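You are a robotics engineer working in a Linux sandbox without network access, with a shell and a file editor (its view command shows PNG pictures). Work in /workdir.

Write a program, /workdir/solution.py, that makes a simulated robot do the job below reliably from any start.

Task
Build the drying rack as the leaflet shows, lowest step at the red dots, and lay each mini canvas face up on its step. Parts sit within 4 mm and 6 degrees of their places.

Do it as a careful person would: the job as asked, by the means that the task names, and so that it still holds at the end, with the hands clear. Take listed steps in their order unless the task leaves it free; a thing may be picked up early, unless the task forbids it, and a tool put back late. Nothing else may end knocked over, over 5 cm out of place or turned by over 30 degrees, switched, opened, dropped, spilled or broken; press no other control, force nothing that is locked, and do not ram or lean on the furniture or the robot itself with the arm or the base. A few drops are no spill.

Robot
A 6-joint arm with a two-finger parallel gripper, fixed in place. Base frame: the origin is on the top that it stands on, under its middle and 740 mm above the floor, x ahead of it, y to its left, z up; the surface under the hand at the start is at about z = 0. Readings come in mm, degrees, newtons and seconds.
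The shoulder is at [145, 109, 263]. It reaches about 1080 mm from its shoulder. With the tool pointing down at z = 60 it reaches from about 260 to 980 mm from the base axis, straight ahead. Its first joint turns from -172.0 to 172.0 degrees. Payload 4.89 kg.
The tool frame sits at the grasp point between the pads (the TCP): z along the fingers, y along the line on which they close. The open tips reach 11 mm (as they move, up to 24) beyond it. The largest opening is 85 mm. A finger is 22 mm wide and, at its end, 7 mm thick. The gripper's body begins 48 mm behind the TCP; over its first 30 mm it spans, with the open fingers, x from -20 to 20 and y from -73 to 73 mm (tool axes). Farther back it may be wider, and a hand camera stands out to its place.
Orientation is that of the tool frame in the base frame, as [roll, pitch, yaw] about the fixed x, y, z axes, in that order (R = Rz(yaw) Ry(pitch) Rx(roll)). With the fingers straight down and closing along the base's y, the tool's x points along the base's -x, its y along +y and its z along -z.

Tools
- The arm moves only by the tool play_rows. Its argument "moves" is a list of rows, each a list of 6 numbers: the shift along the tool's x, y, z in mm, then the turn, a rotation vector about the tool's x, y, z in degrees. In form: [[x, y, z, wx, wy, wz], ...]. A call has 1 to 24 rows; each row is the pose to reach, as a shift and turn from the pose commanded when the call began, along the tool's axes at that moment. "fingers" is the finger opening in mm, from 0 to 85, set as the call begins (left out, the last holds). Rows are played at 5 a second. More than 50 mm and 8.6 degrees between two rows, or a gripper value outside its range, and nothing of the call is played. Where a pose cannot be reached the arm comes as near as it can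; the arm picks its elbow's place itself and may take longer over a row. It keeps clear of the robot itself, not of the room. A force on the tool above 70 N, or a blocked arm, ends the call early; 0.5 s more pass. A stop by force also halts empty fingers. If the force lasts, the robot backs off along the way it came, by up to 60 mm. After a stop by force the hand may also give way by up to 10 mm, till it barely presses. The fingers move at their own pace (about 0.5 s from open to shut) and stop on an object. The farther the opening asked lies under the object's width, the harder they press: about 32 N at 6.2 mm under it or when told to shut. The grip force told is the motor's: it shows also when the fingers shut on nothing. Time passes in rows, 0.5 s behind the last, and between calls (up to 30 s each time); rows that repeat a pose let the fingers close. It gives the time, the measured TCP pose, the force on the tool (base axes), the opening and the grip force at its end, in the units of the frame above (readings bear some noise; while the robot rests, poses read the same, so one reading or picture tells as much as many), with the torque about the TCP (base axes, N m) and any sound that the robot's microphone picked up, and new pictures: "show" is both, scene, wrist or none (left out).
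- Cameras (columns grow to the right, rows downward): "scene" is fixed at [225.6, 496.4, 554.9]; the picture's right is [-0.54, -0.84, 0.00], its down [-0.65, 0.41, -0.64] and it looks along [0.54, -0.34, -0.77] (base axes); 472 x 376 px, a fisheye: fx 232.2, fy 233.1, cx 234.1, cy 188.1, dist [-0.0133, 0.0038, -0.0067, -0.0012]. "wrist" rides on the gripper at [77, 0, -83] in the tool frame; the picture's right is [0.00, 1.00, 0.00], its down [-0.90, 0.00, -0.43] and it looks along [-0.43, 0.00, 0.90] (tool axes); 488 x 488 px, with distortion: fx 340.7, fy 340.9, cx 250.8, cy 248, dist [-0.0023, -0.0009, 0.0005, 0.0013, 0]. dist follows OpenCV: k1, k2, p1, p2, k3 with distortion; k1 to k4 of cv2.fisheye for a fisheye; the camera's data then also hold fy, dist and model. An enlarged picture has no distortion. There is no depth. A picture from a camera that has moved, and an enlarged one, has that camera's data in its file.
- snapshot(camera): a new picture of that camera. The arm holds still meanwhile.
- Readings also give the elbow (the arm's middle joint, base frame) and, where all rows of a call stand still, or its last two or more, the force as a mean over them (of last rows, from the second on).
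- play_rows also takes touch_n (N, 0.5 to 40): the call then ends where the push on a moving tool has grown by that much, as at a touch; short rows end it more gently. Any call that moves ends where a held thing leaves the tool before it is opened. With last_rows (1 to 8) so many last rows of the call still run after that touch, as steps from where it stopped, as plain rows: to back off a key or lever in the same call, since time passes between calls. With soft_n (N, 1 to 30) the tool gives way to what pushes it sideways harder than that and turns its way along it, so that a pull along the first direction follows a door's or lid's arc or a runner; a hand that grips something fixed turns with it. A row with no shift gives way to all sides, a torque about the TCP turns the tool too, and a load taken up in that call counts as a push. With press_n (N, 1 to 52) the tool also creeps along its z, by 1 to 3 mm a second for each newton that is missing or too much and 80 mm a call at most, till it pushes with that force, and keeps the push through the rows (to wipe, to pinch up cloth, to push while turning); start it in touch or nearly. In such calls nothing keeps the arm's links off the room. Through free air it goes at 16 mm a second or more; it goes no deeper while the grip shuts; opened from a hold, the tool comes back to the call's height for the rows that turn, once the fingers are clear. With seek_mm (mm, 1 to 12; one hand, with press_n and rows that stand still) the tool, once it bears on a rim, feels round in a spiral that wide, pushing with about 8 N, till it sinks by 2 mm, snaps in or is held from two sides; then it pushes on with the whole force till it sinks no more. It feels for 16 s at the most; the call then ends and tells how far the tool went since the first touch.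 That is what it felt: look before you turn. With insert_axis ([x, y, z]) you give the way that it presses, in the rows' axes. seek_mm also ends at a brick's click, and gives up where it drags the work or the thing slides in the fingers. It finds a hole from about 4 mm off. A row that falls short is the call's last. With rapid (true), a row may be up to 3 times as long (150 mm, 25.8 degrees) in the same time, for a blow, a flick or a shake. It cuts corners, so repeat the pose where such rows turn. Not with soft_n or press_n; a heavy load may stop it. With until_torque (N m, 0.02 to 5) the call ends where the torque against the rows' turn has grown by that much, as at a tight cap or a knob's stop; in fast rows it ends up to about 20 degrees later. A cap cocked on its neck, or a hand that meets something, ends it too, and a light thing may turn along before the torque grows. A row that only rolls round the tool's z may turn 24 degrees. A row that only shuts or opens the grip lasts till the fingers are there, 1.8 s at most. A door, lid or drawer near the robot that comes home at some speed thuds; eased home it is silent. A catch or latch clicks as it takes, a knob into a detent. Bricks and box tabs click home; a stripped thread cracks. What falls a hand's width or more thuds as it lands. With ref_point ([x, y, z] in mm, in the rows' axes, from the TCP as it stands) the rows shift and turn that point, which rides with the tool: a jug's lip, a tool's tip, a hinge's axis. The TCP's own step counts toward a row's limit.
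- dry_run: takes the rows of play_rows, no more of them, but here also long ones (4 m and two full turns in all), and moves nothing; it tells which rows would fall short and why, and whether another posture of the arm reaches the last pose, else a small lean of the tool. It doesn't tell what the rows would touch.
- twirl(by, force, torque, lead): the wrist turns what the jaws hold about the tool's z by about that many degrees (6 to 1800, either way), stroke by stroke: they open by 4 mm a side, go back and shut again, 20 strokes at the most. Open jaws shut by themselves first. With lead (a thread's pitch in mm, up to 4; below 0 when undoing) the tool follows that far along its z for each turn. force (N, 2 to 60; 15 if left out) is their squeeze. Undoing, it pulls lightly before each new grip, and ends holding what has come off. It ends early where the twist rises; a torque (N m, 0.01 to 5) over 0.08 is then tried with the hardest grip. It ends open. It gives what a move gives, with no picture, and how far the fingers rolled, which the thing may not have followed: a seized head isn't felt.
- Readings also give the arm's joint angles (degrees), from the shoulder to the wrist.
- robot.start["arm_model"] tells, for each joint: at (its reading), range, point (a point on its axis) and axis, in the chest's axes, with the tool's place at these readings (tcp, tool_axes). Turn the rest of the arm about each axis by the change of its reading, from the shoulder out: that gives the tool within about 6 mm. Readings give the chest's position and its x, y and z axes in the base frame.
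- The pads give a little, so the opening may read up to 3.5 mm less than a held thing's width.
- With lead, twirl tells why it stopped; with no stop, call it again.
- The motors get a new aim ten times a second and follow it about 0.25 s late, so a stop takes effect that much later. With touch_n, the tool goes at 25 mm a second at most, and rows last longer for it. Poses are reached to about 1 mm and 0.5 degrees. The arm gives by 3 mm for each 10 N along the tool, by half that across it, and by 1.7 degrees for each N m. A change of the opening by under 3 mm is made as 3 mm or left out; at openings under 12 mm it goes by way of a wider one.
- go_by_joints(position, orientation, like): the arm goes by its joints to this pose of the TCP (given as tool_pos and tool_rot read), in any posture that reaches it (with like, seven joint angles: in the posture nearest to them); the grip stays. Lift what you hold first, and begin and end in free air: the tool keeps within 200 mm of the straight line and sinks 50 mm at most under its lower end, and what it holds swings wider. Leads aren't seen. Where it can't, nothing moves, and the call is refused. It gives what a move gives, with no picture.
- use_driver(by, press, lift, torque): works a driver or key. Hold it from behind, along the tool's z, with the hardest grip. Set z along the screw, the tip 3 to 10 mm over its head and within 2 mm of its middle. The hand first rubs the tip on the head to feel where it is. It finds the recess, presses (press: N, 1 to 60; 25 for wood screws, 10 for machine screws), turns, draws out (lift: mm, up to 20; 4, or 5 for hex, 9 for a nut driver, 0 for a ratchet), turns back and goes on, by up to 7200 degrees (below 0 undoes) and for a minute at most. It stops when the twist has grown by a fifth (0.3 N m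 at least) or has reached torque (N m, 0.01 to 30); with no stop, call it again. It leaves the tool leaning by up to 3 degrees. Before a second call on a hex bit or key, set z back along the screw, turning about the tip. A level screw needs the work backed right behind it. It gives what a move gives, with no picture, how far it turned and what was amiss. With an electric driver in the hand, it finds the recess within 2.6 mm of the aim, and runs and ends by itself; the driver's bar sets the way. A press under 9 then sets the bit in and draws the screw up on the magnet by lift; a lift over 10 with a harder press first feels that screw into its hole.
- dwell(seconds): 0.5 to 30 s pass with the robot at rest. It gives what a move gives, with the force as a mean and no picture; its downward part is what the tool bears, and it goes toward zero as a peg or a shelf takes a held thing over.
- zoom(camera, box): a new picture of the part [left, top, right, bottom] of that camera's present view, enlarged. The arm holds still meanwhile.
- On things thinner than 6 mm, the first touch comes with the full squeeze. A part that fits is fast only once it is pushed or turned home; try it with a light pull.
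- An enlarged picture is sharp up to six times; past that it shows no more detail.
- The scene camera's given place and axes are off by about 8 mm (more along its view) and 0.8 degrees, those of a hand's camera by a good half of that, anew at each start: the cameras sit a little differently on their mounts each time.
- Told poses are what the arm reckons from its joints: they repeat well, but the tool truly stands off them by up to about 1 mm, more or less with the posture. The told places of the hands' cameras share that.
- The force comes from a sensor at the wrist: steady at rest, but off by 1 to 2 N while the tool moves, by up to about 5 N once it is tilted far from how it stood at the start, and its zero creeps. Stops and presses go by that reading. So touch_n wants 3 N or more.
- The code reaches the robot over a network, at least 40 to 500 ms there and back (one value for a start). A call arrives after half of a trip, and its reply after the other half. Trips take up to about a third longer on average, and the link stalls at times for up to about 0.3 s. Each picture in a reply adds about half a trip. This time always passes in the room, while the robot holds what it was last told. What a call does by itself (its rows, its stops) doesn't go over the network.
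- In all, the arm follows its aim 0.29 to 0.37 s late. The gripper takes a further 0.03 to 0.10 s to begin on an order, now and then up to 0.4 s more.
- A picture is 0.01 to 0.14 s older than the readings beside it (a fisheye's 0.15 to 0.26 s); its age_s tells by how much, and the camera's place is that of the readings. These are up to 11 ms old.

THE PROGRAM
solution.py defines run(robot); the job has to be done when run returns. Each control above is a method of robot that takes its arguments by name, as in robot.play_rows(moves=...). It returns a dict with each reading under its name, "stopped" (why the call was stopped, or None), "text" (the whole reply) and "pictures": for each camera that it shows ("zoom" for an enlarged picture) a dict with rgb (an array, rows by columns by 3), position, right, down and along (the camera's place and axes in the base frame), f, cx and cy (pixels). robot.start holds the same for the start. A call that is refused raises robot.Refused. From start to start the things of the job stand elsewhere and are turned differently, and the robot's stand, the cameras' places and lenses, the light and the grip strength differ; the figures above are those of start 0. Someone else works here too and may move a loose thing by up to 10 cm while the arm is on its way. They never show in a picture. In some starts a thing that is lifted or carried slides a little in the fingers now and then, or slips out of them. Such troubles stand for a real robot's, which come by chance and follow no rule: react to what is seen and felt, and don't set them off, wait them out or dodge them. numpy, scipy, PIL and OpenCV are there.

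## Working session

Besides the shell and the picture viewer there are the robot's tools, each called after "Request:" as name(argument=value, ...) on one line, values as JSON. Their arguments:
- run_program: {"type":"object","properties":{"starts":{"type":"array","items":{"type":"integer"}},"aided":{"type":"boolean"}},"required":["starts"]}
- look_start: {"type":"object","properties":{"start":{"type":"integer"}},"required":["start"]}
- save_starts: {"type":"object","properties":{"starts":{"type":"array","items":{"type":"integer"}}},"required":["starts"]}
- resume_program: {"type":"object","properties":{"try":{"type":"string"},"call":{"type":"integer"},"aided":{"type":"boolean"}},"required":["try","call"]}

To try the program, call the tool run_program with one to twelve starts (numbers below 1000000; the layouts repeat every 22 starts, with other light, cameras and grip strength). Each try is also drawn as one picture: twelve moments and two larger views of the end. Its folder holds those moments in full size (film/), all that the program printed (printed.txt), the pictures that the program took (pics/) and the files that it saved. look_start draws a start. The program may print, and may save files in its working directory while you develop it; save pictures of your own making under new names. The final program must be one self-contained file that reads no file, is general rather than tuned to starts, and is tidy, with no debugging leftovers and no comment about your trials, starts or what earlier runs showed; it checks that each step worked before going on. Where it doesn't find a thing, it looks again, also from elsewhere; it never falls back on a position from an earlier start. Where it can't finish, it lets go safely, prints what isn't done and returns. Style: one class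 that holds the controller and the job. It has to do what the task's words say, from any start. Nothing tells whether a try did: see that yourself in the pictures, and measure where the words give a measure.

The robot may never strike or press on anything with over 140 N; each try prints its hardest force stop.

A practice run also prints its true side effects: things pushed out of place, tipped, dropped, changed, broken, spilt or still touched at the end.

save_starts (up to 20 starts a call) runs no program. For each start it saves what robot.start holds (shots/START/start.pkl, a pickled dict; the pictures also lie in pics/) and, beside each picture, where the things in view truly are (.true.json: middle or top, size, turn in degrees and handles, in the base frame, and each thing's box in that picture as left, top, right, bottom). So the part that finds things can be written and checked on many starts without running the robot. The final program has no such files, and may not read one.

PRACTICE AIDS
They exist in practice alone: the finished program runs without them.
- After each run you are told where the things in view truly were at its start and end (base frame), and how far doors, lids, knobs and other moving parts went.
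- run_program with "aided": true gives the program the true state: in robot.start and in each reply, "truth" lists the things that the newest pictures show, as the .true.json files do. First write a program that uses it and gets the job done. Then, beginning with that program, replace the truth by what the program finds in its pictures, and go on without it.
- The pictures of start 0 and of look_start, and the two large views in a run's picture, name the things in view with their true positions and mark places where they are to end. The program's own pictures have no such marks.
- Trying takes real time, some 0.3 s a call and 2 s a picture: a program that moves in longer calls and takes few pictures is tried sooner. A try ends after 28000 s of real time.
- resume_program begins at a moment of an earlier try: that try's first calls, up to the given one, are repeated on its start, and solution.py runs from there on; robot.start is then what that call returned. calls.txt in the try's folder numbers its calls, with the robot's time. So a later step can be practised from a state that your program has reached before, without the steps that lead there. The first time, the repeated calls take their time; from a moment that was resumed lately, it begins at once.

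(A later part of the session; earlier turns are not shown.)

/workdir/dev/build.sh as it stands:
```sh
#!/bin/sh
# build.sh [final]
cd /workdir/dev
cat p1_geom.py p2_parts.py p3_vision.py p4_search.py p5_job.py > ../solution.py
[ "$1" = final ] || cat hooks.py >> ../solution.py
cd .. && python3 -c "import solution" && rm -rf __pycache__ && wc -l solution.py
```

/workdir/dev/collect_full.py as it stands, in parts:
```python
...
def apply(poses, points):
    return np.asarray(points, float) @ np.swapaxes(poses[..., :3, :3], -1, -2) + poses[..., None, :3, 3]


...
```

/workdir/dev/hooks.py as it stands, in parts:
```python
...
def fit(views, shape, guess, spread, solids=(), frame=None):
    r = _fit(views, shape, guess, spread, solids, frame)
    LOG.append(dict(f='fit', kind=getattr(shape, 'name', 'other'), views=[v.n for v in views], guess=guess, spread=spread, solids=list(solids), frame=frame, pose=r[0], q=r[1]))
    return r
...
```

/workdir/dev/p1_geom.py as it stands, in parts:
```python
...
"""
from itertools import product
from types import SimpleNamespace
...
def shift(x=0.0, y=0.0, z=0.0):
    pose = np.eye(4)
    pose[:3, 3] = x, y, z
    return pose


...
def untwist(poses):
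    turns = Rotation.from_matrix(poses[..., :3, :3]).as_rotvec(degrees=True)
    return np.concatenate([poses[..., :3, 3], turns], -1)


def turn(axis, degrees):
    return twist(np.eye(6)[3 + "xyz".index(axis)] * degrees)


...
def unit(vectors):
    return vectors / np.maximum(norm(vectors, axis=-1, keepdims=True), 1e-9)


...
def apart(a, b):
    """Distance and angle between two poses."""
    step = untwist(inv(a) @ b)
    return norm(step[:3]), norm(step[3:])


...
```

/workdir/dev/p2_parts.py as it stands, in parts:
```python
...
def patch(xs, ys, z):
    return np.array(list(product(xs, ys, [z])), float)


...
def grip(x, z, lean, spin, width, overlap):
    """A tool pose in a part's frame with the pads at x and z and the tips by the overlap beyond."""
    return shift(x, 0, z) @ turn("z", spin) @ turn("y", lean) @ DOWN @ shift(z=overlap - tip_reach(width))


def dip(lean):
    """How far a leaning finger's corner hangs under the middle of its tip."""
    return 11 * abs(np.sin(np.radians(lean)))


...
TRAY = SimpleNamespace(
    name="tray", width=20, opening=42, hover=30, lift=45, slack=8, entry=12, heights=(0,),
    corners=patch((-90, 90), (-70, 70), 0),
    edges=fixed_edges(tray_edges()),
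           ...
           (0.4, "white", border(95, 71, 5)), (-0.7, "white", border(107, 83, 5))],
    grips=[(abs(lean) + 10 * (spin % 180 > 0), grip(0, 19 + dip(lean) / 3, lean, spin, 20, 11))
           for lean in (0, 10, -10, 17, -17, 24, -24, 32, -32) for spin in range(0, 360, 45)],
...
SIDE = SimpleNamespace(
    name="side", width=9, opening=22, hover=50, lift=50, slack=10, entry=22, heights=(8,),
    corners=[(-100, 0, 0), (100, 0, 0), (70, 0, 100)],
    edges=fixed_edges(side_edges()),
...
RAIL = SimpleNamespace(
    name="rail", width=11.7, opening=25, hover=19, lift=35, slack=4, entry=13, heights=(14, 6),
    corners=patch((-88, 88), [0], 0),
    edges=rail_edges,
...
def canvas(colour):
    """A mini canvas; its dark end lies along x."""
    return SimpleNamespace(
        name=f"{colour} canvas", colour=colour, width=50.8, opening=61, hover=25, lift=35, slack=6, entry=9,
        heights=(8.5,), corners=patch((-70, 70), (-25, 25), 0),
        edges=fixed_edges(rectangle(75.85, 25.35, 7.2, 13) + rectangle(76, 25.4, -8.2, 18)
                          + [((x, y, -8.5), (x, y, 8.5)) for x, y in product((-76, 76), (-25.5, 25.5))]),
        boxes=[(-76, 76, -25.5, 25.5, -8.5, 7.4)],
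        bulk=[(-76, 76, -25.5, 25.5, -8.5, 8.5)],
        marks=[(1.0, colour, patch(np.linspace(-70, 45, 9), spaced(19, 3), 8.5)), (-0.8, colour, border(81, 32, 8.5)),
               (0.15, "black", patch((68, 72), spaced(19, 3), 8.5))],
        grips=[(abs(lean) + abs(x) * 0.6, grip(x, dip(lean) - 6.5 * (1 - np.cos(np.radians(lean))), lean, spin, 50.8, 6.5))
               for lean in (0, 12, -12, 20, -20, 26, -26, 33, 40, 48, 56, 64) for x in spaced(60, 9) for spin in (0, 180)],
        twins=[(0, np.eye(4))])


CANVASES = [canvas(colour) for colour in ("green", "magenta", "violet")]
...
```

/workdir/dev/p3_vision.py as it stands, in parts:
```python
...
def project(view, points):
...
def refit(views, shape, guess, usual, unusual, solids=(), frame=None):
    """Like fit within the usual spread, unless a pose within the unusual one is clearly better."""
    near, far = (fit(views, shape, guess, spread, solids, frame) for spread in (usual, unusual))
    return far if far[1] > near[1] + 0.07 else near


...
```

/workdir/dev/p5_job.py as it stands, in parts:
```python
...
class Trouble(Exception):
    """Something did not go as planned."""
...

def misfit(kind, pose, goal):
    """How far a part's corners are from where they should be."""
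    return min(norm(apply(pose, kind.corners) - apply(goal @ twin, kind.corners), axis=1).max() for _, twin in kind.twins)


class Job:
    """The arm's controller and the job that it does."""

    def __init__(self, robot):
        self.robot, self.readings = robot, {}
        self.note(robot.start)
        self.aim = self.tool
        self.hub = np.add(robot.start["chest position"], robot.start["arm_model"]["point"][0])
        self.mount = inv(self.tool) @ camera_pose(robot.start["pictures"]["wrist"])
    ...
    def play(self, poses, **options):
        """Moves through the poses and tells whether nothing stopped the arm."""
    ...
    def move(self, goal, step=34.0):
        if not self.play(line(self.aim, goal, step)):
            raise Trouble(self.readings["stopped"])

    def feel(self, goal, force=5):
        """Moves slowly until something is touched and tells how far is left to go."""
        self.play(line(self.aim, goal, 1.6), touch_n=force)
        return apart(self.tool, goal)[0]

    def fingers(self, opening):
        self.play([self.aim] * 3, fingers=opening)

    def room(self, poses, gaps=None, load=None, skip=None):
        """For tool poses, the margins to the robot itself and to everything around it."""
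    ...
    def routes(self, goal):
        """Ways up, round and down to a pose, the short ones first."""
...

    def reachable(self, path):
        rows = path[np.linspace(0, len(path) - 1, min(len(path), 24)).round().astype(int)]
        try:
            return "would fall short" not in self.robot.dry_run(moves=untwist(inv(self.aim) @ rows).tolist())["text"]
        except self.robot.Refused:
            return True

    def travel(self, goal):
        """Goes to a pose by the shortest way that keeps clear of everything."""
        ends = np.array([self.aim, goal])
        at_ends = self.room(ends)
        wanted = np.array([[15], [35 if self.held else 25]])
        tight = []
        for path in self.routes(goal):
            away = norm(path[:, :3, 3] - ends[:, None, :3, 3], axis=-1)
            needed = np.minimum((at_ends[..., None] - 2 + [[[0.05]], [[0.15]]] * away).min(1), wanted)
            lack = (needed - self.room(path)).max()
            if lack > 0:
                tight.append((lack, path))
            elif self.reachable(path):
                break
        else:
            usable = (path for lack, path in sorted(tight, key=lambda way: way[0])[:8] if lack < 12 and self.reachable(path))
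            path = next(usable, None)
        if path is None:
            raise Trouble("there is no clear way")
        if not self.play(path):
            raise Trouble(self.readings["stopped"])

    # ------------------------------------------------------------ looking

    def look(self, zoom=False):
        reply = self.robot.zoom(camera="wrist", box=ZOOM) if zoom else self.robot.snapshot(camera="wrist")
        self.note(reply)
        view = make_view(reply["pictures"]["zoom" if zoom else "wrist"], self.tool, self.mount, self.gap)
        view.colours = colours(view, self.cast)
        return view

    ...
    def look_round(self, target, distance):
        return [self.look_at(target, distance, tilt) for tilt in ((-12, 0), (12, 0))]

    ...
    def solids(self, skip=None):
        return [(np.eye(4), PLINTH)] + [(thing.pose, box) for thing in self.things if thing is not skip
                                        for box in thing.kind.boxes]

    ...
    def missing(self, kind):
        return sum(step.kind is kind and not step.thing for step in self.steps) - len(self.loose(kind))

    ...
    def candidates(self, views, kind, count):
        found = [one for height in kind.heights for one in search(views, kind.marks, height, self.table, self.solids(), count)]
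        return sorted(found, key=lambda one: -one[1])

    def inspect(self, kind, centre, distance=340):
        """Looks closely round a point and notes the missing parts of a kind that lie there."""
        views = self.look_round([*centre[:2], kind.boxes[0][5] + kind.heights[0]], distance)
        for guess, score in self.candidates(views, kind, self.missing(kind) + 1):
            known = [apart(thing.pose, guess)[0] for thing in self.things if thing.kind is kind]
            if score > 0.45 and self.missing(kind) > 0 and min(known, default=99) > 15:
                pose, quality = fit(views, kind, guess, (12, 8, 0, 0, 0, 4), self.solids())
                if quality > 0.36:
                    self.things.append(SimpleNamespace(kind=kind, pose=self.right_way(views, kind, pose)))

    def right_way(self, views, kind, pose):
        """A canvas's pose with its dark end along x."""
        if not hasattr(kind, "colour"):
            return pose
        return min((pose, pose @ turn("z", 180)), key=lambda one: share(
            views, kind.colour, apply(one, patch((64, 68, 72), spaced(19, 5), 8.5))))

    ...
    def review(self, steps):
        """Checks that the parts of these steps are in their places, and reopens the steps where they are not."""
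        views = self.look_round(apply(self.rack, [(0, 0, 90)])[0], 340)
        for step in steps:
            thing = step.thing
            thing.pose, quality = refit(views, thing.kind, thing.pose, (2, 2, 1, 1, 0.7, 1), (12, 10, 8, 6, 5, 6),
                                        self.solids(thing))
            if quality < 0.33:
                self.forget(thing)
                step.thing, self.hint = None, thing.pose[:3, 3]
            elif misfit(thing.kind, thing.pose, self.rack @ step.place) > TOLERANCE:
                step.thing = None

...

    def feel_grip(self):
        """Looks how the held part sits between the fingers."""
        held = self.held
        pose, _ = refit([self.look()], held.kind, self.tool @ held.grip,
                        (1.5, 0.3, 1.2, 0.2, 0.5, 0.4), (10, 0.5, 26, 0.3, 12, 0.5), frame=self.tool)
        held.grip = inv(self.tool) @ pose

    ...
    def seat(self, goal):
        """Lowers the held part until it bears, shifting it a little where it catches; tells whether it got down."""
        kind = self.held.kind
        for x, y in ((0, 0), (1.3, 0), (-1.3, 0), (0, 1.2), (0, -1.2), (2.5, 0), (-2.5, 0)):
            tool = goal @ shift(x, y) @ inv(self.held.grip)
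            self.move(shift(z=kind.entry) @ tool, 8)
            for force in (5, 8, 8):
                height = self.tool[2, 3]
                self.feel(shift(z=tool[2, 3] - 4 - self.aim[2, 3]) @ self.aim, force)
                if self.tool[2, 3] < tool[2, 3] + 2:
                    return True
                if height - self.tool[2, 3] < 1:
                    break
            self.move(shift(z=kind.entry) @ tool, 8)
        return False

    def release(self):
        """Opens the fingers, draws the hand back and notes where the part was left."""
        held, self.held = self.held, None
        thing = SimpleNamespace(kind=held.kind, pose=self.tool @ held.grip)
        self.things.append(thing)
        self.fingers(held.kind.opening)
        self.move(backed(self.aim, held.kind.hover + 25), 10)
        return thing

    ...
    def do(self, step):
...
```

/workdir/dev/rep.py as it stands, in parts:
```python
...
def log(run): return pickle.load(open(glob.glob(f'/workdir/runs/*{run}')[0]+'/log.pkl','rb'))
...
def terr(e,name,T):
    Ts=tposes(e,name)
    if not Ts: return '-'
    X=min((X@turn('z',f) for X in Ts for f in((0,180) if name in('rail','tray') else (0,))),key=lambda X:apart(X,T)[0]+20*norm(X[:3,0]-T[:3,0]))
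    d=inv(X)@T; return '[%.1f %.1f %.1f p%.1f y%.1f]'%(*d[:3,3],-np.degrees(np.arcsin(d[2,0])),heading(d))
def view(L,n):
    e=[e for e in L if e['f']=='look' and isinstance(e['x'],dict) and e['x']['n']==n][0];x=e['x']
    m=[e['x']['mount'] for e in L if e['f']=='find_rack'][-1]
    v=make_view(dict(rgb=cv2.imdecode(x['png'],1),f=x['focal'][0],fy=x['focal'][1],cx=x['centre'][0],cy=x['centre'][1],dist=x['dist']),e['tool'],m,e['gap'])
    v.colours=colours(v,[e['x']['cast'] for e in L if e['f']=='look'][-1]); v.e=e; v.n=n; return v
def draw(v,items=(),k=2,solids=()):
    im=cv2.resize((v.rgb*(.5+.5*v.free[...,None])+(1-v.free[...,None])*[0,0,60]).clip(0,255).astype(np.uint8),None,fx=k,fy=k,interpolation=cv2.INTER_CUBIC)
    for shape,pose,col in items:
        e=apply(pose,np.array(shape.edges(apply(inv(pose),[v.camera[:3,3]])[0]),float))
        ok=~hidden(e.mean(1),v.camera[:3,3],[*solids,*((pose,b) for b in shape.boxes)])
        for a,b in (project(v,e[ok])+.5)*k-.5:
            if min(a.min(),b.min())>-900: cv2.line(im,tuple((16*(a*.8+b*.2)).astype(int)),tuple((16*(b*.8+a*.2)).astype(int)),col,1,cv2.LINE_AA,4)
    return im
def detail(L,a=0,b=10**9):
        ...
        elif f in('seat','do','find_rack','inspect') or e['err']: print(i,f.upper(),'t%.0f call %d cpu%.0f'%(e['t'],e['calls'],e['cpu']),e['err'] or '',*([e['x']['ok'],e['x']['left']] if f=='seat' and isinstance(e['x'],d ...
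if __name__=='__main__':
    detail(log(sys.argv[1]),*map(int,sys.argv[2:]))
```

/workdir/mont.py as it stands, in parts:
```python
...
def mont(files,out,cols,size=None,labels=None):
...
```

```bash
cd /workdir && python3 - <<'EOF'
p=open('dev/p2_parts.py').read()
p=p.replace('name="tray", width=20, opening=42, hover=30, lift=45, slack=8, entry=12,','name="tray", width=22, opening=42, hover=30, lift=45, slack=8, entry=12, drop=2,')
p=p.replace('grip(0, 19 + dip(lean) / 3, lean, spin, 20, 11)','grip(0, 19 + dip(lean) / 3, lean, spin, 22, 11)')
p=p.replace('slack=10, entry=22,','slack=10, entry=22, drop=13,').replace('slack=4, entry=13,','slack=4, entry=13, drop=1.5,').replace('slack=6, entry=9,','slack=6, entry=9, drop=2.5,')
open('dev/p2_parts.py','w').write(p)
p=open('dev/p5_job.py').read()
a=p.index('    def reachable(');b=p.index('    def travel(')
p=p[:a]+'''    def reachable(self, path):
        rows = untwist(inv(self.aim) @ path[np.linspace(0, len(path) - 1, min(len(path), 24)).round().astype(int)])
        for before, turned in zip(rows[:, 3:], rows[1:, 3:]):
            if norm(turned - before) > 180:
                turned -= 360 * unit(turned)
        try:
            return "would fall short" not in self.robot.dry_run(moves=rows.tolist())["text"]
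        except self.robot.Refused:
            return False

'''+p[b:]
a=p.index('    def travel(');b=p.index('    # ------------------------------------------------------------ looking')
p=p[:a]+'''    def clear_routes(self, goal):
        """The ways to a pose that keep well clear of everything, and after them those that nearly do."""
        ends = np.array([self.aim, goal])
        at_ends = self.room(ends)
        wanted = np.array([[15], [35 if self.held else 25]])
        tight = []
        for path in self.routes(goal):
            away = norm(path[:, :3, 3] - ends[:, None, :3, 3], axis=-1)
            needed = np.minimum((at_ends[..., None] - 2 + [[[0.05]], [[0.15]]] * away).min(1), wanted)
            margins = self.room(path)
            if (margins >= needed).all():
                yield path
            elif (margins >= np.minimum(needed, wanted / 4)).all():
                tight.append(((needed - margins).max(), path))
        yield from (path for _, path in sorted(tight, key=lambda way: way[0]))

    def travel(self, goal):
        path = next((path for path in islice(self.clear_routes(goal), 16) if self.reachable(path)), None)
        if path is None:
            raise Trouble("there is no clear way")
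        if not self.play(path):
            raise Trouble(self.readings["stopped"])

'''+p[b:]
a=p.index('        for guess, score in self.candidates(views, kind, self.missing(kind) + 1):');b=p.index('    def right_way(')
p=p[:a]+'''        fits = [fit(views, kind, guess, (12, 8, 0, 0, 0, 4), self.solids())
                for guess, score in self.candidates(views, kind, self.missing(kind) + 1) if score > 0.45]
        for pose, quality in sorted(fits, key=lambda one: -one[1]):
            known = [apart(thing.pose, pose)[0] for thing in self.things if thing.kind is kind]
            if quality > 0.36 and self.missing(kind) > 0 and min(known, default=99) > 15:
                self.things.append(SimpleNamespace(kind=kind, pose=self.right_way(views, kind, pose)))

'''+p[b:]
a=p.index('        for x, y in ((0, 0), (1.3, 0)');b=p.index('    def release(')
p=p[:a]+'''        for x, y in ((0, 0), (0, 0), (1.3, 0), (-1.3, 0), (0, 1.2), (0, -1.2)):
            tool = goal @ shift(x, y) @ inv(self.held.grip)
            self.move(shift(z=kind.entry) @ tool, 8)
            self.feel(shift(z=-4) @ tool)
            if self.tool[2, 3] < tool[2, 3] + kind.drop:
                return True
            self.move(shift(z=kind.lift) @ tool, 8)
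            self.feel_grip(4)
        return False

'''+p[b:]
p=p.replace('''    def feel_grip(self):
        """Looks how the held part sits between the fingers."""''','''    def feel_grip(self, swing=0.5):
        """Looks how the held part sits between the fingers, in which it may well have swung by so many degrees."""''').replace('(1.5, 0.3, 1.2, 0.2, 0.5, 0.4)','(1.5, 0.3, 1.2, 0.2, swing, 0.4)')
open('dev/p5_job.py','w').write(p)
p=open('dev/p1_geom.py').read().replace('from itertools import product','from itertools import islice, product');open('dev/p1_geom.py','w').write(p)
EOF
cat >> dev/rep.py <<'EOF'
EOF
python3 - <<'EOF'
p=open('/workdir/dev/rep.py').read()
p=p[:p.index("if __name__")]+'''BASES=[(310,67,0),(310,-133,0),(310,-333,0),(384,55,45),(313,125,45),(243,196,45),(267,-172,-45)]
def brief(run):
    L=log(run); out=[]; s=''
    for i,e in enumerate(L):
        f=e['f']
        if f=='find_rack' and e['x']['rack'] is not None:
            r=e['x']['rack']; b=min(BASES,key=lambda b:norm(r[:2,3]-b[:2])); out.append('rack%s %s'%(b,untwist(inv(shift(*b[:2])@turn('z',b[2]))@r)[[0,1,2,5]]))
        elif f=='seat' and isinstance(e['x'],dict): s+=' z%.1f'%e['x']['left'][2]
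        elif f=='feel_grip' and isinstance(e['x'],dict) and (L[i-1]['q']>L[i-2]['q']+.07 or L[i-2]['q']<.35): s+=' (hand q%.2f/%.2f %s)'%(L[i-2]['q'],L[i-1]['q'],terr(e,e['x']['kind'],e['tool']@e['x']['grip']))
        elif f=='reachable' and not e['x']: s+='!'
        elif f=='plan' and e['x']['r'] and not e['x']['r'][2]: s+=' staged'
        elif f=='play' and 'touch_n' in e['x']['opt']: s+='.'
        elif f=='do':
            bad=e['err'] or not e['x']['ok']
            out.append(e['x']['kind'][:4]+s+(' <<%d %s>>'%(i,(e['err'] or 'open')[9:70]) if bad else '')); s=''
    print(run,'t%.0f'%[e['t'] for e in L if 't' in e][-1],' | '.join(out))
if __name__=='__main__':
    if sys.argv[1]=='b':
        for d in sorted(glob.glob(f'/workdir/runs/{sys.argv[2]}*')): brief(d.split('/')[-1])
    else: detail(log(sys.argv[1]),*map(int,sys.argv[2:]))
'''
open('/workdir/dev/rep.py','w').write(p)
EOF
dev/build.sh
```

```text
1182 solution.py
```

Request:
run_program(starts=[7], aided=true)

```text
start 7: the program ran to its end; ended at 865 s after 483 calls; force stops 0; side effects: none; picture: runs/015_start7/film.png
truly, at the start (base frame, mm): drip tray middle [267.0, -355.0, 15.0], turned -93.0 degrees; stepped side middle [344.0, 86.0, 72.0], turned -83.0 degrees; stepped side middle [350.0, 41.0, 72.0], turned -83.0 degrees; wooden rail middle [157.0, 307.0, 14.0], turned -114.0 degrees; wooden rail middle [190.0, 293.0, 14.0], turned -114.0 degrees; wooden rail middle [223.0, 278.0, 14.0], turned -114.0 degrees; wooden rail middle [256.0, 263.0, 14.0], turned -114.0 degrees; wooden rail middle [289.0, 249.0, 14.0], turned -114.0 degrees; wooden rail middle [322.0, 234.0, 14.0], turned -114.0 degrees; green mini canvas middle [314.0, -539.0, 9.0],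 turned -98.0 degrees; magenta mini canvas middle [420.0, -619.0, 9.0], turned 93.0 degrees; violet mini canvas middle [149.0, -541.0, 9.0], turned 101.0 degrees; leaflet middle [568.0, -259.0, 133.0], turned -90.0 degrees; oak base middle [310.0, -133.0, 18.0], turned -90.0 degrees
truly, at the end (base frame, mm): drip tray middle [309.0, -133.0, 44.0], turned -90.0 degrees; stepped side middle [310.0, -45.0, 77.0], turned -90.0 degrees; stepped side middle [310.0, -221.0, 77.0], turned -90.0 degrees; wooden rail middle [398.0, -134.0, 137.0], turned 90.0 degrees; wooden rail middle [366.0, -134.0, 137.0], turned 90.0 degrees; wooden rail middle [326.0, -134.0, 107.0], turned 90.0 degrees; wooden rail middle [294.0, -133.0, 107.0], turned 90.0 degrees; wooden rail middle [254.0, -134.0, 77.0], turned 90.0 degrees; wooden rail middle [222.0, -134.0, 77.0], turned 90.0 degrees; green mini canvas middle [239.0, -135.0, 91.0], turned -90.0 degrees; magenta mini canvas middle [310.0, -133.0, 121.0], turned -90.0 degrees; violet mini canvas middle [382.0, -134.0, 151.0], turned -90.0 degrees; oak base middle [310.0, -133.0, 18.0], turned -90.0 degrees; leaflet middle [568.0, -259.0, 133.0], turned -90.0 degrees; side stand middle [347.0, 64.0, 13.0], turned -83.0 degrees
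Taking up the green canvas again: the green canvas cannot be gripped
Taking up the green canvas again: the green canvas cannot be gripped
Not in place: green canvas
```

```bash
cd /workdir && python3 dev/rep.py b 015; python3 dev/rep.py 015_start7 | grep -v fingers | grep -n -E "green|magenta|violet|SEAT" | cut -c1-150 | tail -75
```

```text
015_start7 t865 rack(310, -133, 0) [ 0.  -0.2  0.3 -0.1] | tray.. z-1.3 | side.. z-0.4 | side.. z-0.5 | rail.. z-0.3 | rail.. z-0.4 | rail.. z-0.8 | rail.. z-0.7 | rail.. z-1.0 | rail.. z-0.9 | gree. (hand q0.71/0.80 [-0.9 0.7 1.1 p0.4 y-0.6]) (hand q0.63/0.73 [0.6 0.7 -1.3 p0.2 y-0.5]). z-1.6 <<587 >> | gree.. z-2.3 <<629 >> | gree. (hand q0.33/0.69 [1.0 0.2 -1.4 p0.9 y-0.1]). z-1.6 <<671 >> | gree. (hand q0.48/0.65 [0.8 -0.1 -2.4 p0.5 y-0.0]). z-1.4 | mage.. z-0.2 | viol.. z0.1 | gree <<814 the green canvas cannot be gripped')>> | gree <<816 the green canvas cannot be gripped')>>
39:144  search violet 22 [1.01]
40:145  fit violet canvas [22, 23] q0.54 moved [ 4.4  0.  -0.   0.   0.  -4.1] [0.1 -0.9 -0.5 p0.0 y-0.1]
50:173 SEAT t147 call 94 cpu0  True [ 0.1  0.3 -1.3]
62:215 SEAT t194 call 119 cpu0  True [ 0.4  0.3 -0.4]
74:257 SEAT t236 call 143 cpu0  True [ 0.4 -0.6 -0.5]
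86:299 SEAT t287 call 170 cpu0  True [ 0.3 -0.6 -0.3]
98:341 SEAT t342 call 198 cpu0  True [ 1.1 -0.3 -0.4]
110:383 SEAT t401 call 226 cpu0  True [ 0.5  0.  -0.8]
122:425 SEAT t458 call 253 cpu0  True [-0.5 -0.5 -0.7]
134:467 SEAT t516 call 281 cpu0  True [ 0.  -0.4 -1. ]
146:509 SEAT t576 call 310 cpu0  True [ 0.7 -0.4 -0.9]
162:546 PLAN green canvas True grip [   4.8    0.   -16.4   31.3    0.  -177.3]
163:553  fit green canvas [71] q0.64 moved [ 0.3  0.1  0.  -0.   0.   0. ] [0.0 0.4 -0.5 p0.0 y-0.6]
165:560  fit green canvas [72] q0.71 moved [-0.1  0.3  0.2 -0.   0.   0.3] [-0.9 0.6 0.8 p-0.1 y-0.6]
166:561  fit green canvas [72] q0.80 moved [-0.1  0.4  0.4 -0.   0.5  0.3] [-0.9 0.7 1.1 p0.4 y-0.6]
167:567  fit green canvas [73] q0.63 moved [ 0.3  0.  -0.3 -0.  -0.1  0.1] [-0.1 1.0 0.5 p-0.3 y-0.2]
168:568  fit green canvas [73] q0.73 moved [ 1.1 -0.2 -2.1  0.   0.4 -0.2] [0.6 0.7 -1.3 p0.2 y-0.5]
170:572 SEAT t629 call 342 cpu0  True [ 0.3 -1.  -1.6]
171:584  fit green canvas [74, 75] q0.53 moved [-0.9  0.2 -0.2 -0.5  0.1  0. ] [-1.0 0.8 -1.0 p0.4 y0.0]
172:585  fit green canvas [74, 75] q0.62 moved [-1.   0.3 -1.5 -4.7 -0.1  0.4] [-1.1 0.9 -2.3 p0.2 y0.4]
174:588 PLAN green canvas True grip [   6.1    0.   -16.7   40.5    0.  -175.4]
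175:595  fit green canvas [76] q0.58 moved [ 1.1 -0.9  0.   0.  -0.  -0.3] [0.0 0.0 -2.2 p0.1 y0.1]
177:602  fit green canvas [77] q0.67 moved [ 0.4 -0.1  0.1  0.   0.1 -0.1] [0.8 0.3 -1.5 p0.2 y-0.1]
178:603  fit green canvas [77] q0.71 moved [ 0.7 -0.1  0.1  0.   0.8 -0.1] [1.1 0.3 -1.4 p0.9 y-0.1]
179:609  fit green canvas [78] q0.70 moved [ 0.1 -0.   0.   0.   0.   0. ] [0.3 0.1 -1.5 p0.1 y-0.1]
180:610  fit green canvas [78] q0.70 moved [0.2 0.  0.1 0.  0.4 0. ] [0.5 0.1 -1.4 p0.4 y-0.1]
182:614 SEAT t668 call 366 cpu0  True [-0.  -0.3 -2.3]
183:626  fit green canvas [79, 80] q0.51 moved [-1.5  0.8 -0.  -0.   0.1  0.1] [-0.9 0.7 -1.5 p0.1 y-0.0]
184:627  fit green canvas [79, 80] q0.64 moved [-0.1 -0.4  5.4 -2.1 -0.5  0.4] [0.5 -0.4 3.9 p-0.5 y0.2]
186:630 PLAN green canvas True grip [  19.8    0.   -16.4   31.3    0.  -177.3]
187:637  fit green canvas [81] q0.44 moved [-0.2  0.  -0.   0.  -0.  -0.8] [0.2 -0.4 3.9 p-0.5 y-0.6]
189:644  fit green canvas [82] q0.33 moved [-1.5 -0.  -1.  -0.   0.1  0. ] [-1.4 -0.0 3.1 p-0.3 y-0.5]
190:645  fit green canvas [82] q0.69 moved [ 0.8  0.4 -5.5 -0.1  1.3  0.4] [1.0 0.2 -1.4 p0.9 y-0.1]
191:651  fit green canvas [83] q0.69 moved [-0.   0.  -0.  -0.  -0.   0.1] [1.5 0.2 -2.2 p-0.0 y-0.1]
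192:652  fit green canvas [83] q0.72 moved [-0.2  0.1  0.1 -0.  -0.3  0.1] [1.4 0.2 -2.1 p-0.3 y-0.0]
194:656 SEAT t707 call 390 cpu0  True [ 1.2 -0.8 -1.6]
195:668  fit green canvas [84, 85] q0.56 moved [-1.3 -0.2 -0.1 -0.3  0.1  0.1] [-0.2 -0.4 -0.9 p0.4 y0.0]
196:669  fit green canvas [84, 85] q0.65 moved [ 0.  -0.7  3.5 -2.8 -1.   0.1] [1.1 -0.9 2.7 p-0.6 y0.1]
198:672 PLAN green canvas True grip [  19.8    0.   -16.4   31.3    0.  -177.3]
199:679  fit green canvas [86] q0.48 moved [ 0.4  1.3 -0.   0.  -0.   0.5] [1.5 0.4 2.6 p-0.6 y0.6]
201:686  fit green canvas [87] q0.48 moved [-1.1  0.2 -1.1 -0.   0.3  0.1] [-0.6 0.3 0.3 p-0.3 y0.5]
202:687  fit green canvas [87] q0.65 moved [ 0.2  0.1 -3.9  0.1  1.  -0.3] [0.8 -0.1 -2.4 p0.5 y-0.0]
203:693  fit green canvas [88] q0.71 moved [ 0.   0.   0.2  0.  -0.  -0. ] [1.0 -0.4 -2.0 p-0.1 y-0.0]
204:694  fit green canvas [88] q0.71 moved [-0.   0.   0.3  0.   0.  -0. ] [1.0 -0.4 -1.9 p-0.0 y-0.0]
206:698 SEAT t746 call 414 cpu0  True [ 0.6 -0.7 -1.4]
207:710  fit green canvas [89, 90] q0.56 moved [-1.2  0.2  0.3 -0.4  0.   0.2] [0.0 0.5 -0.3 p-0.0 y0.1]
208:711  fit green canvas [89, 90] q0.62 moved [-1.7  0.5 -1.1 -3.8  1.2  0.6] [-0.5 0.8 -1.7 p1.1 y0.5]
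210:714 PLAN magenta canvas True grip [  0.    0.  -13.9   0.    0.    0. ]
211:721  fit magenta canvas [91] q0.61 moved [-0.1 -0.6  0.   0.   0.  -0.3] [0.5 -0.9 -0.5 p0.0 y-0.1]
213:728  fit magenta canvas [92] q0.57 moved [-0.1 -0.2  0.1 -0.   0.1  0.3] [0.3 -0.5 -0.0 p-0.1 y0.2]
214:729  fit magenta canvas [92] q0.59 moved [-0.  -0.4 -0.8 -0.   1.3  0.2] [0.3 -0.7 -0.9 p1.1 y0.1]
215:735  fit magenta canvas [93] q0.68 moved [-0.7 -0.1 -0.2 -0.   0.1 -0.1] [-0.8 0.2 -0.3 p0.2 y-0.3]
216:736  fit magenta canvas [93] q0.65 moved [ 0.4 -0.1 -0.3 -0.   0.3 -0.1] [0.2 0.2 -0.4 p0.3 y-0.3]
218:740 SEAT t796 call 441 cpu0  True [ 0.5 -0.2 -0.2]
219:752  fit magenta canvas [94, 95] q0.67 moved [ 0.6 -0.1 -0.1  0.   0.1 -0. ] [0.1 -0.7 0.4 p0.0 y-0.3]
220:753  fit magenta canvas [94, 95] q0.67 moved [ 0.7 -0.1 -0.3  0.8  0.4 -0.1] [0.3 -0.7 0.2 p0.3 y-0.4]
222:756 PLAN violet canvas True grip [  0.    0.  -13.9   0.    0.    0. ]
223:763  fit violet canvas [96] q0.64 moved [-0.8  0.5  0.  -0.  -0.  -0.1] [-0.7 -0.4 -0.5 p-0.0 y-0.2]
225:770  fit violet canvas [97] q0.74 moved [ 0.8 -0.2  0.2 -0.  -0.   0.1] [0.2 -0.8 0.7 p0.4 y-0.0]
226:771  fit violet canvas [97] q0.75 moved [ 0.8 -0.2  0.3 -0.  -0.1  0.1] [0.3 -0.8 0.8 p0.3 y-0.0]
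227:777  fit violet canvas [98] q0.76 moved [-0.  -0.1 -0.1 -0.  -0.  -0. ] [0.3 -0.5 0.5 p-0.3 y-0.3]
228:778  fit violet canvas [98] q0.78 moved [-0.  -0.2 -0.  -0.  -0.  -0. ] [0.3 -0.6 0.6 p-0.3 y-0.3]
230:782 SEAT t846 call 468 cpu0  True [ 0.1 -0.6  0.1]
231:794  fit violet canvas [99, 100] q0.66 moved [-0.2  0.  -0.2  0.4 -0.1 -0.1] [-0.2 -0.2 0.6 p0.2 y-0.3]
232:795  fit violet canvas [99, 100] q0.68 moved [-0.3  0.  -0.3  1.4 -0.3 -0.1] [-0.3 -0.2 0.5 p-0.0 y-0.3]
234:806  fit green canvas [101, 102] q0.55 moved [-0.  -0.3  0.1 -0.3  0.  -0.1] [-0.0 0.2 -0.2 p-0.0 y0.0]
235:807  fit green canvas [101, 102] q0.64 moved [ 0.7 -0.8  3.7 -2.2 -2.  -0.2] [0.7 -0.3 3.4 p-2.1 y-0.0]
236:808  fit magenta canvas [101, 102] q0.62 moved [ 0.1  0.2 -0.1  0.1  0.1 -0.2] [0.2 -0.6 0.3 p0.1 y-0.5]
237:809  fit magenta canvas [101, 102] q0.63 moved [ 0.1  0.2 -0.1  0.7  0.5 -0.2] [0.3 -0.6 0.3 p0.5 y-0.5]
238:810  fit violet canvas [101, 102] q0.68 moved [ 0.1  0.1  0.   0.1 -0.2  0.1] [-0.1 -0.1 0.6 p-0.0 y-0.2]
239:811  fit violet canvas [101, 102] q0.69 moved [ 0.1  0.  -0.1  1.  -0.2 -0. ] [-0.1 -0.2 0.5 p-0.1 y-0.3]
240:813 PLAN t865 call 483 cpu5 Trouble('the green canvas cannot be gripped')
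241:814 DO t865 call 483 cpu5 Trouble('the green canvas cannot be gripped')
242:815 PLAN t865 call 483 cpu5 Trouble('the green canvas cannot be gripped')
243:816 DO t865 call 483 cpu5 Trouble('the green canvas cannot be gripped')
```

View /workdir/runs/015_start7/film.png

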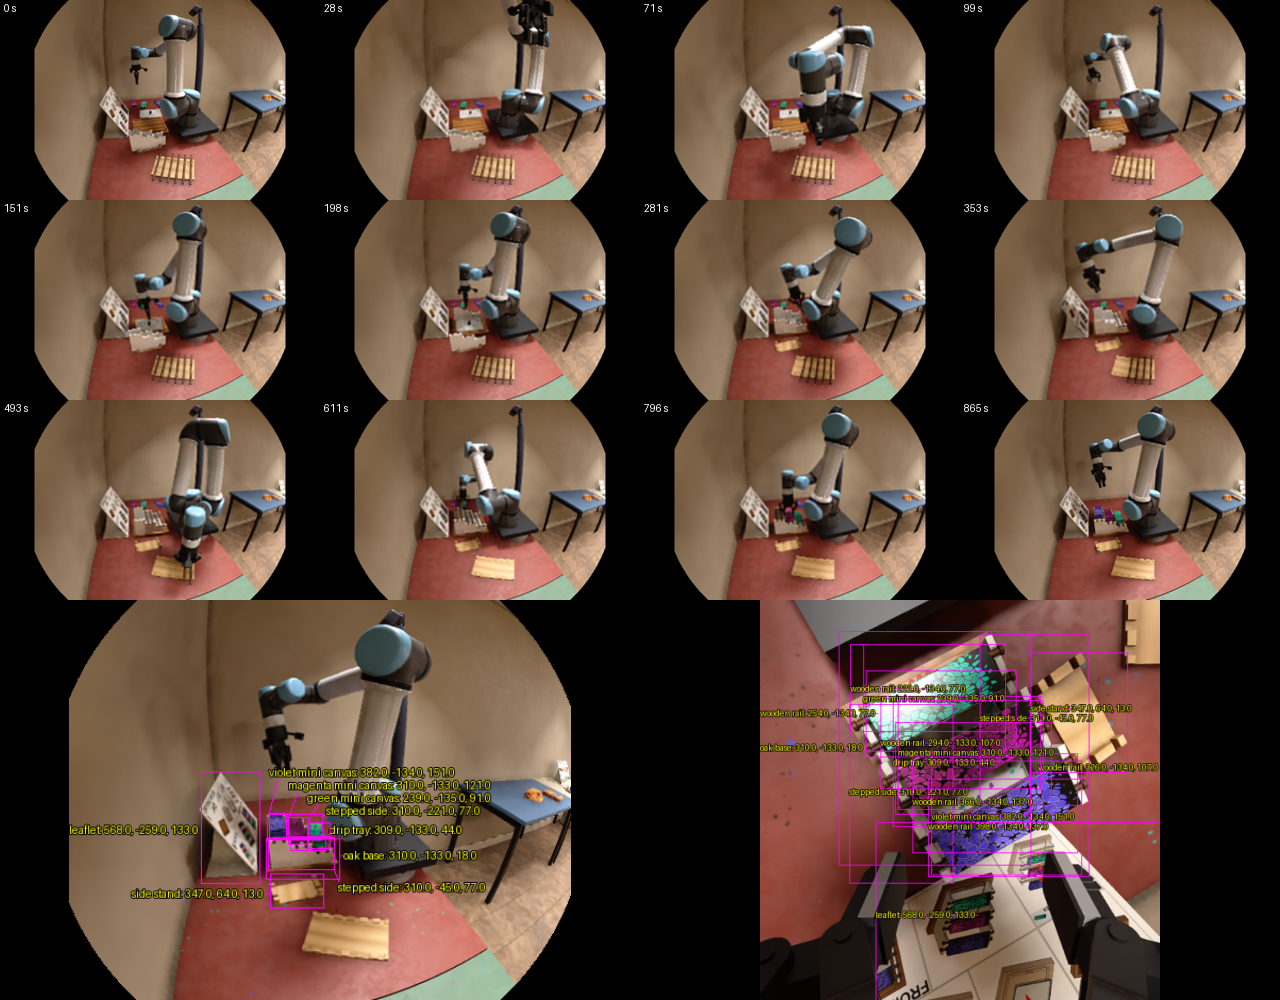

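```bash
cd /workdir && cat > dev/lib2.py <<'EOF'
exec(open('/workdir/dev/rep.py').read().split("if __name__")[0])
def crop(v,items,centre,half,k=4):
    im=draw(v,items,k); c=(project(v,np.array([centre]))[0]*k).astype(int); h=half*k
    im=cv2.copyMakeBorder(im,h,h,h,h,0); return im[c[1]:c[1]+2*h,c[0]:c[0]+2*h]
EOF
python3 - <<'EOF'
exec(open('/workdir/dev/lib2.py').read())
L=log('015_start7'); T=shift(238.5,-134.5,91.3)@turn('z',90)
ims=[crop(view(L,n),it,T[:3,3],130) for it in ([],[(CANVASES[0],T,(255,255,0))]) for n in (101,102)]
mont(ims,'pics/m.png',2,750)
EOF
```

```text
(no output)
```

View /workdir/pics/m.png

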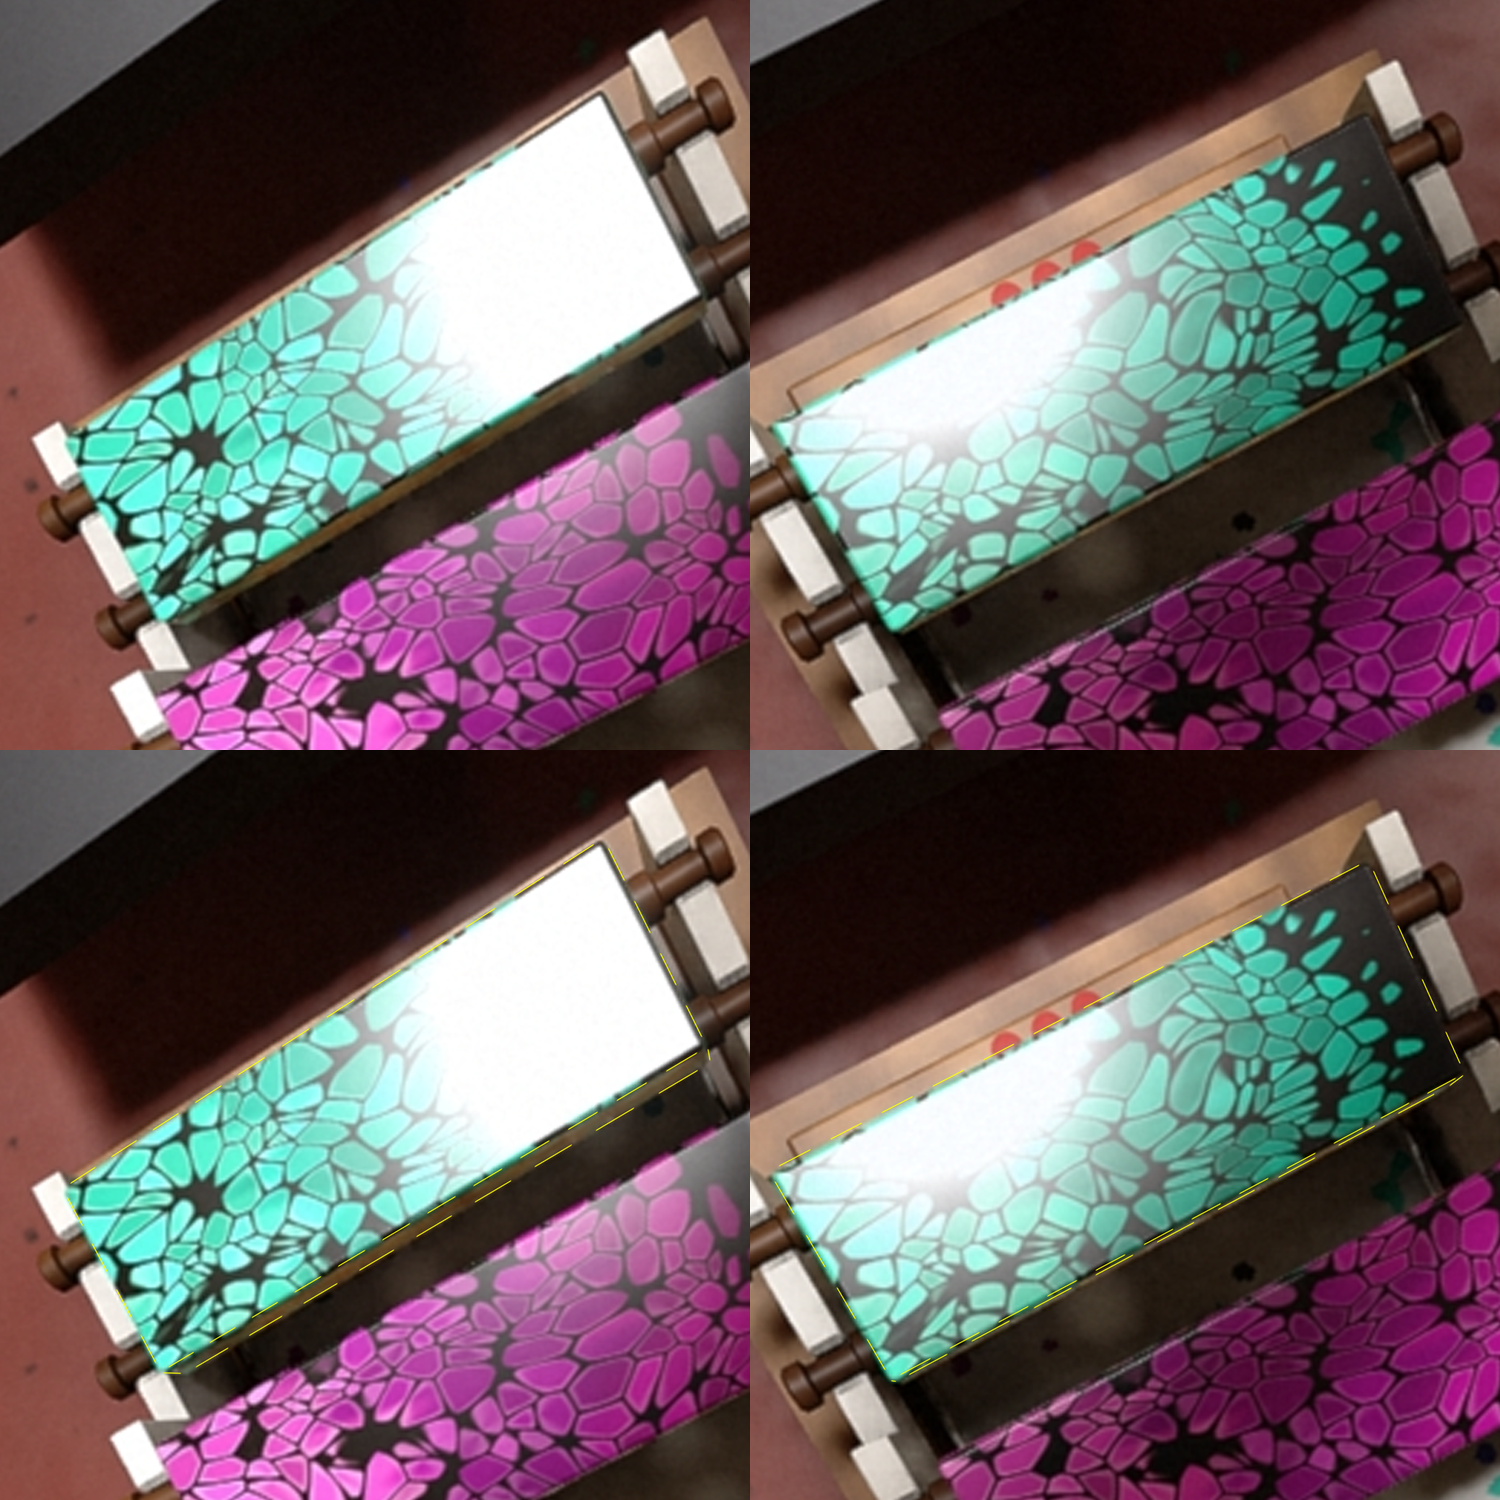

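```bash
cd /workdir && python3 - <<'EOF'
p=open('dev/p2_parts.py').read()
p=p.replace('    corners=patch((-90, 90), (-70, 70), 0),','    play=(12, 12, 0, 0, 0, 6),')
p=p.replace('    corners=[(-100, 0, 0), (100, 0, 0), (70, 0, 100)],','    play=(8, 1.5, 9, 3, 5, 0.5),')
p=p.replace('    corners=patch((-88, 88), [0], 0),','    play=(8, 8, 8, 0, 5, 4),')
p=p.replace('corners=patch((-70, 70), (-25, 25), 0),','play=(12, 10, 0, 0, 0, 6),').replace('entry=9, drop=2.5','entry=10, drop=4')
open('dev/p2_parts.py','w').write(p)
p=open('dev/p5_job.py').read()
a=p.index('def misfit(');b=p.index('class Job')
p=p[:a]+'''def misfit(kind, pose, goal):
    """How far two points near a part's ends are from where they should be."""
    ends = [(-60, 0, 0), (60, 0, 0)]
    return min(norm(apply(pose, ends) - apply(goal @ twin, ends), axis=1).max() for _, twin in kind.twins)


'''+p[b:]
p=p.replace('for tilt in ((-12, 0), (12, 0))]','for tilt in ((-12, -10), (12, 10))]')
p=p.replace('''            thing.pose, quality = refit(views, thing.kind, thing.pose, (2, 2, 1, 1, 0.7, 1), (12, 10, 8, 6, 5, 6),
                                        self.solids(thing))
''','''            goal = min((self.rack @ step.place @ turn("z", spin) for spin in (0, 180)), key=lambda one: apart(one, thing.pose)[1])
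            usual = np.minimum(thing.kind.play, (2, 2, 0.7, 0.5, 0.4, 1))
            thing.pose, quality = refit(views, thing.kind, goal, usual, thing.kind.play, self.solids(thing))
''')
open('dev/p5_job.py','w').write(p)
EOF
dev/build.sh
```

```text
1184 solution.py
```

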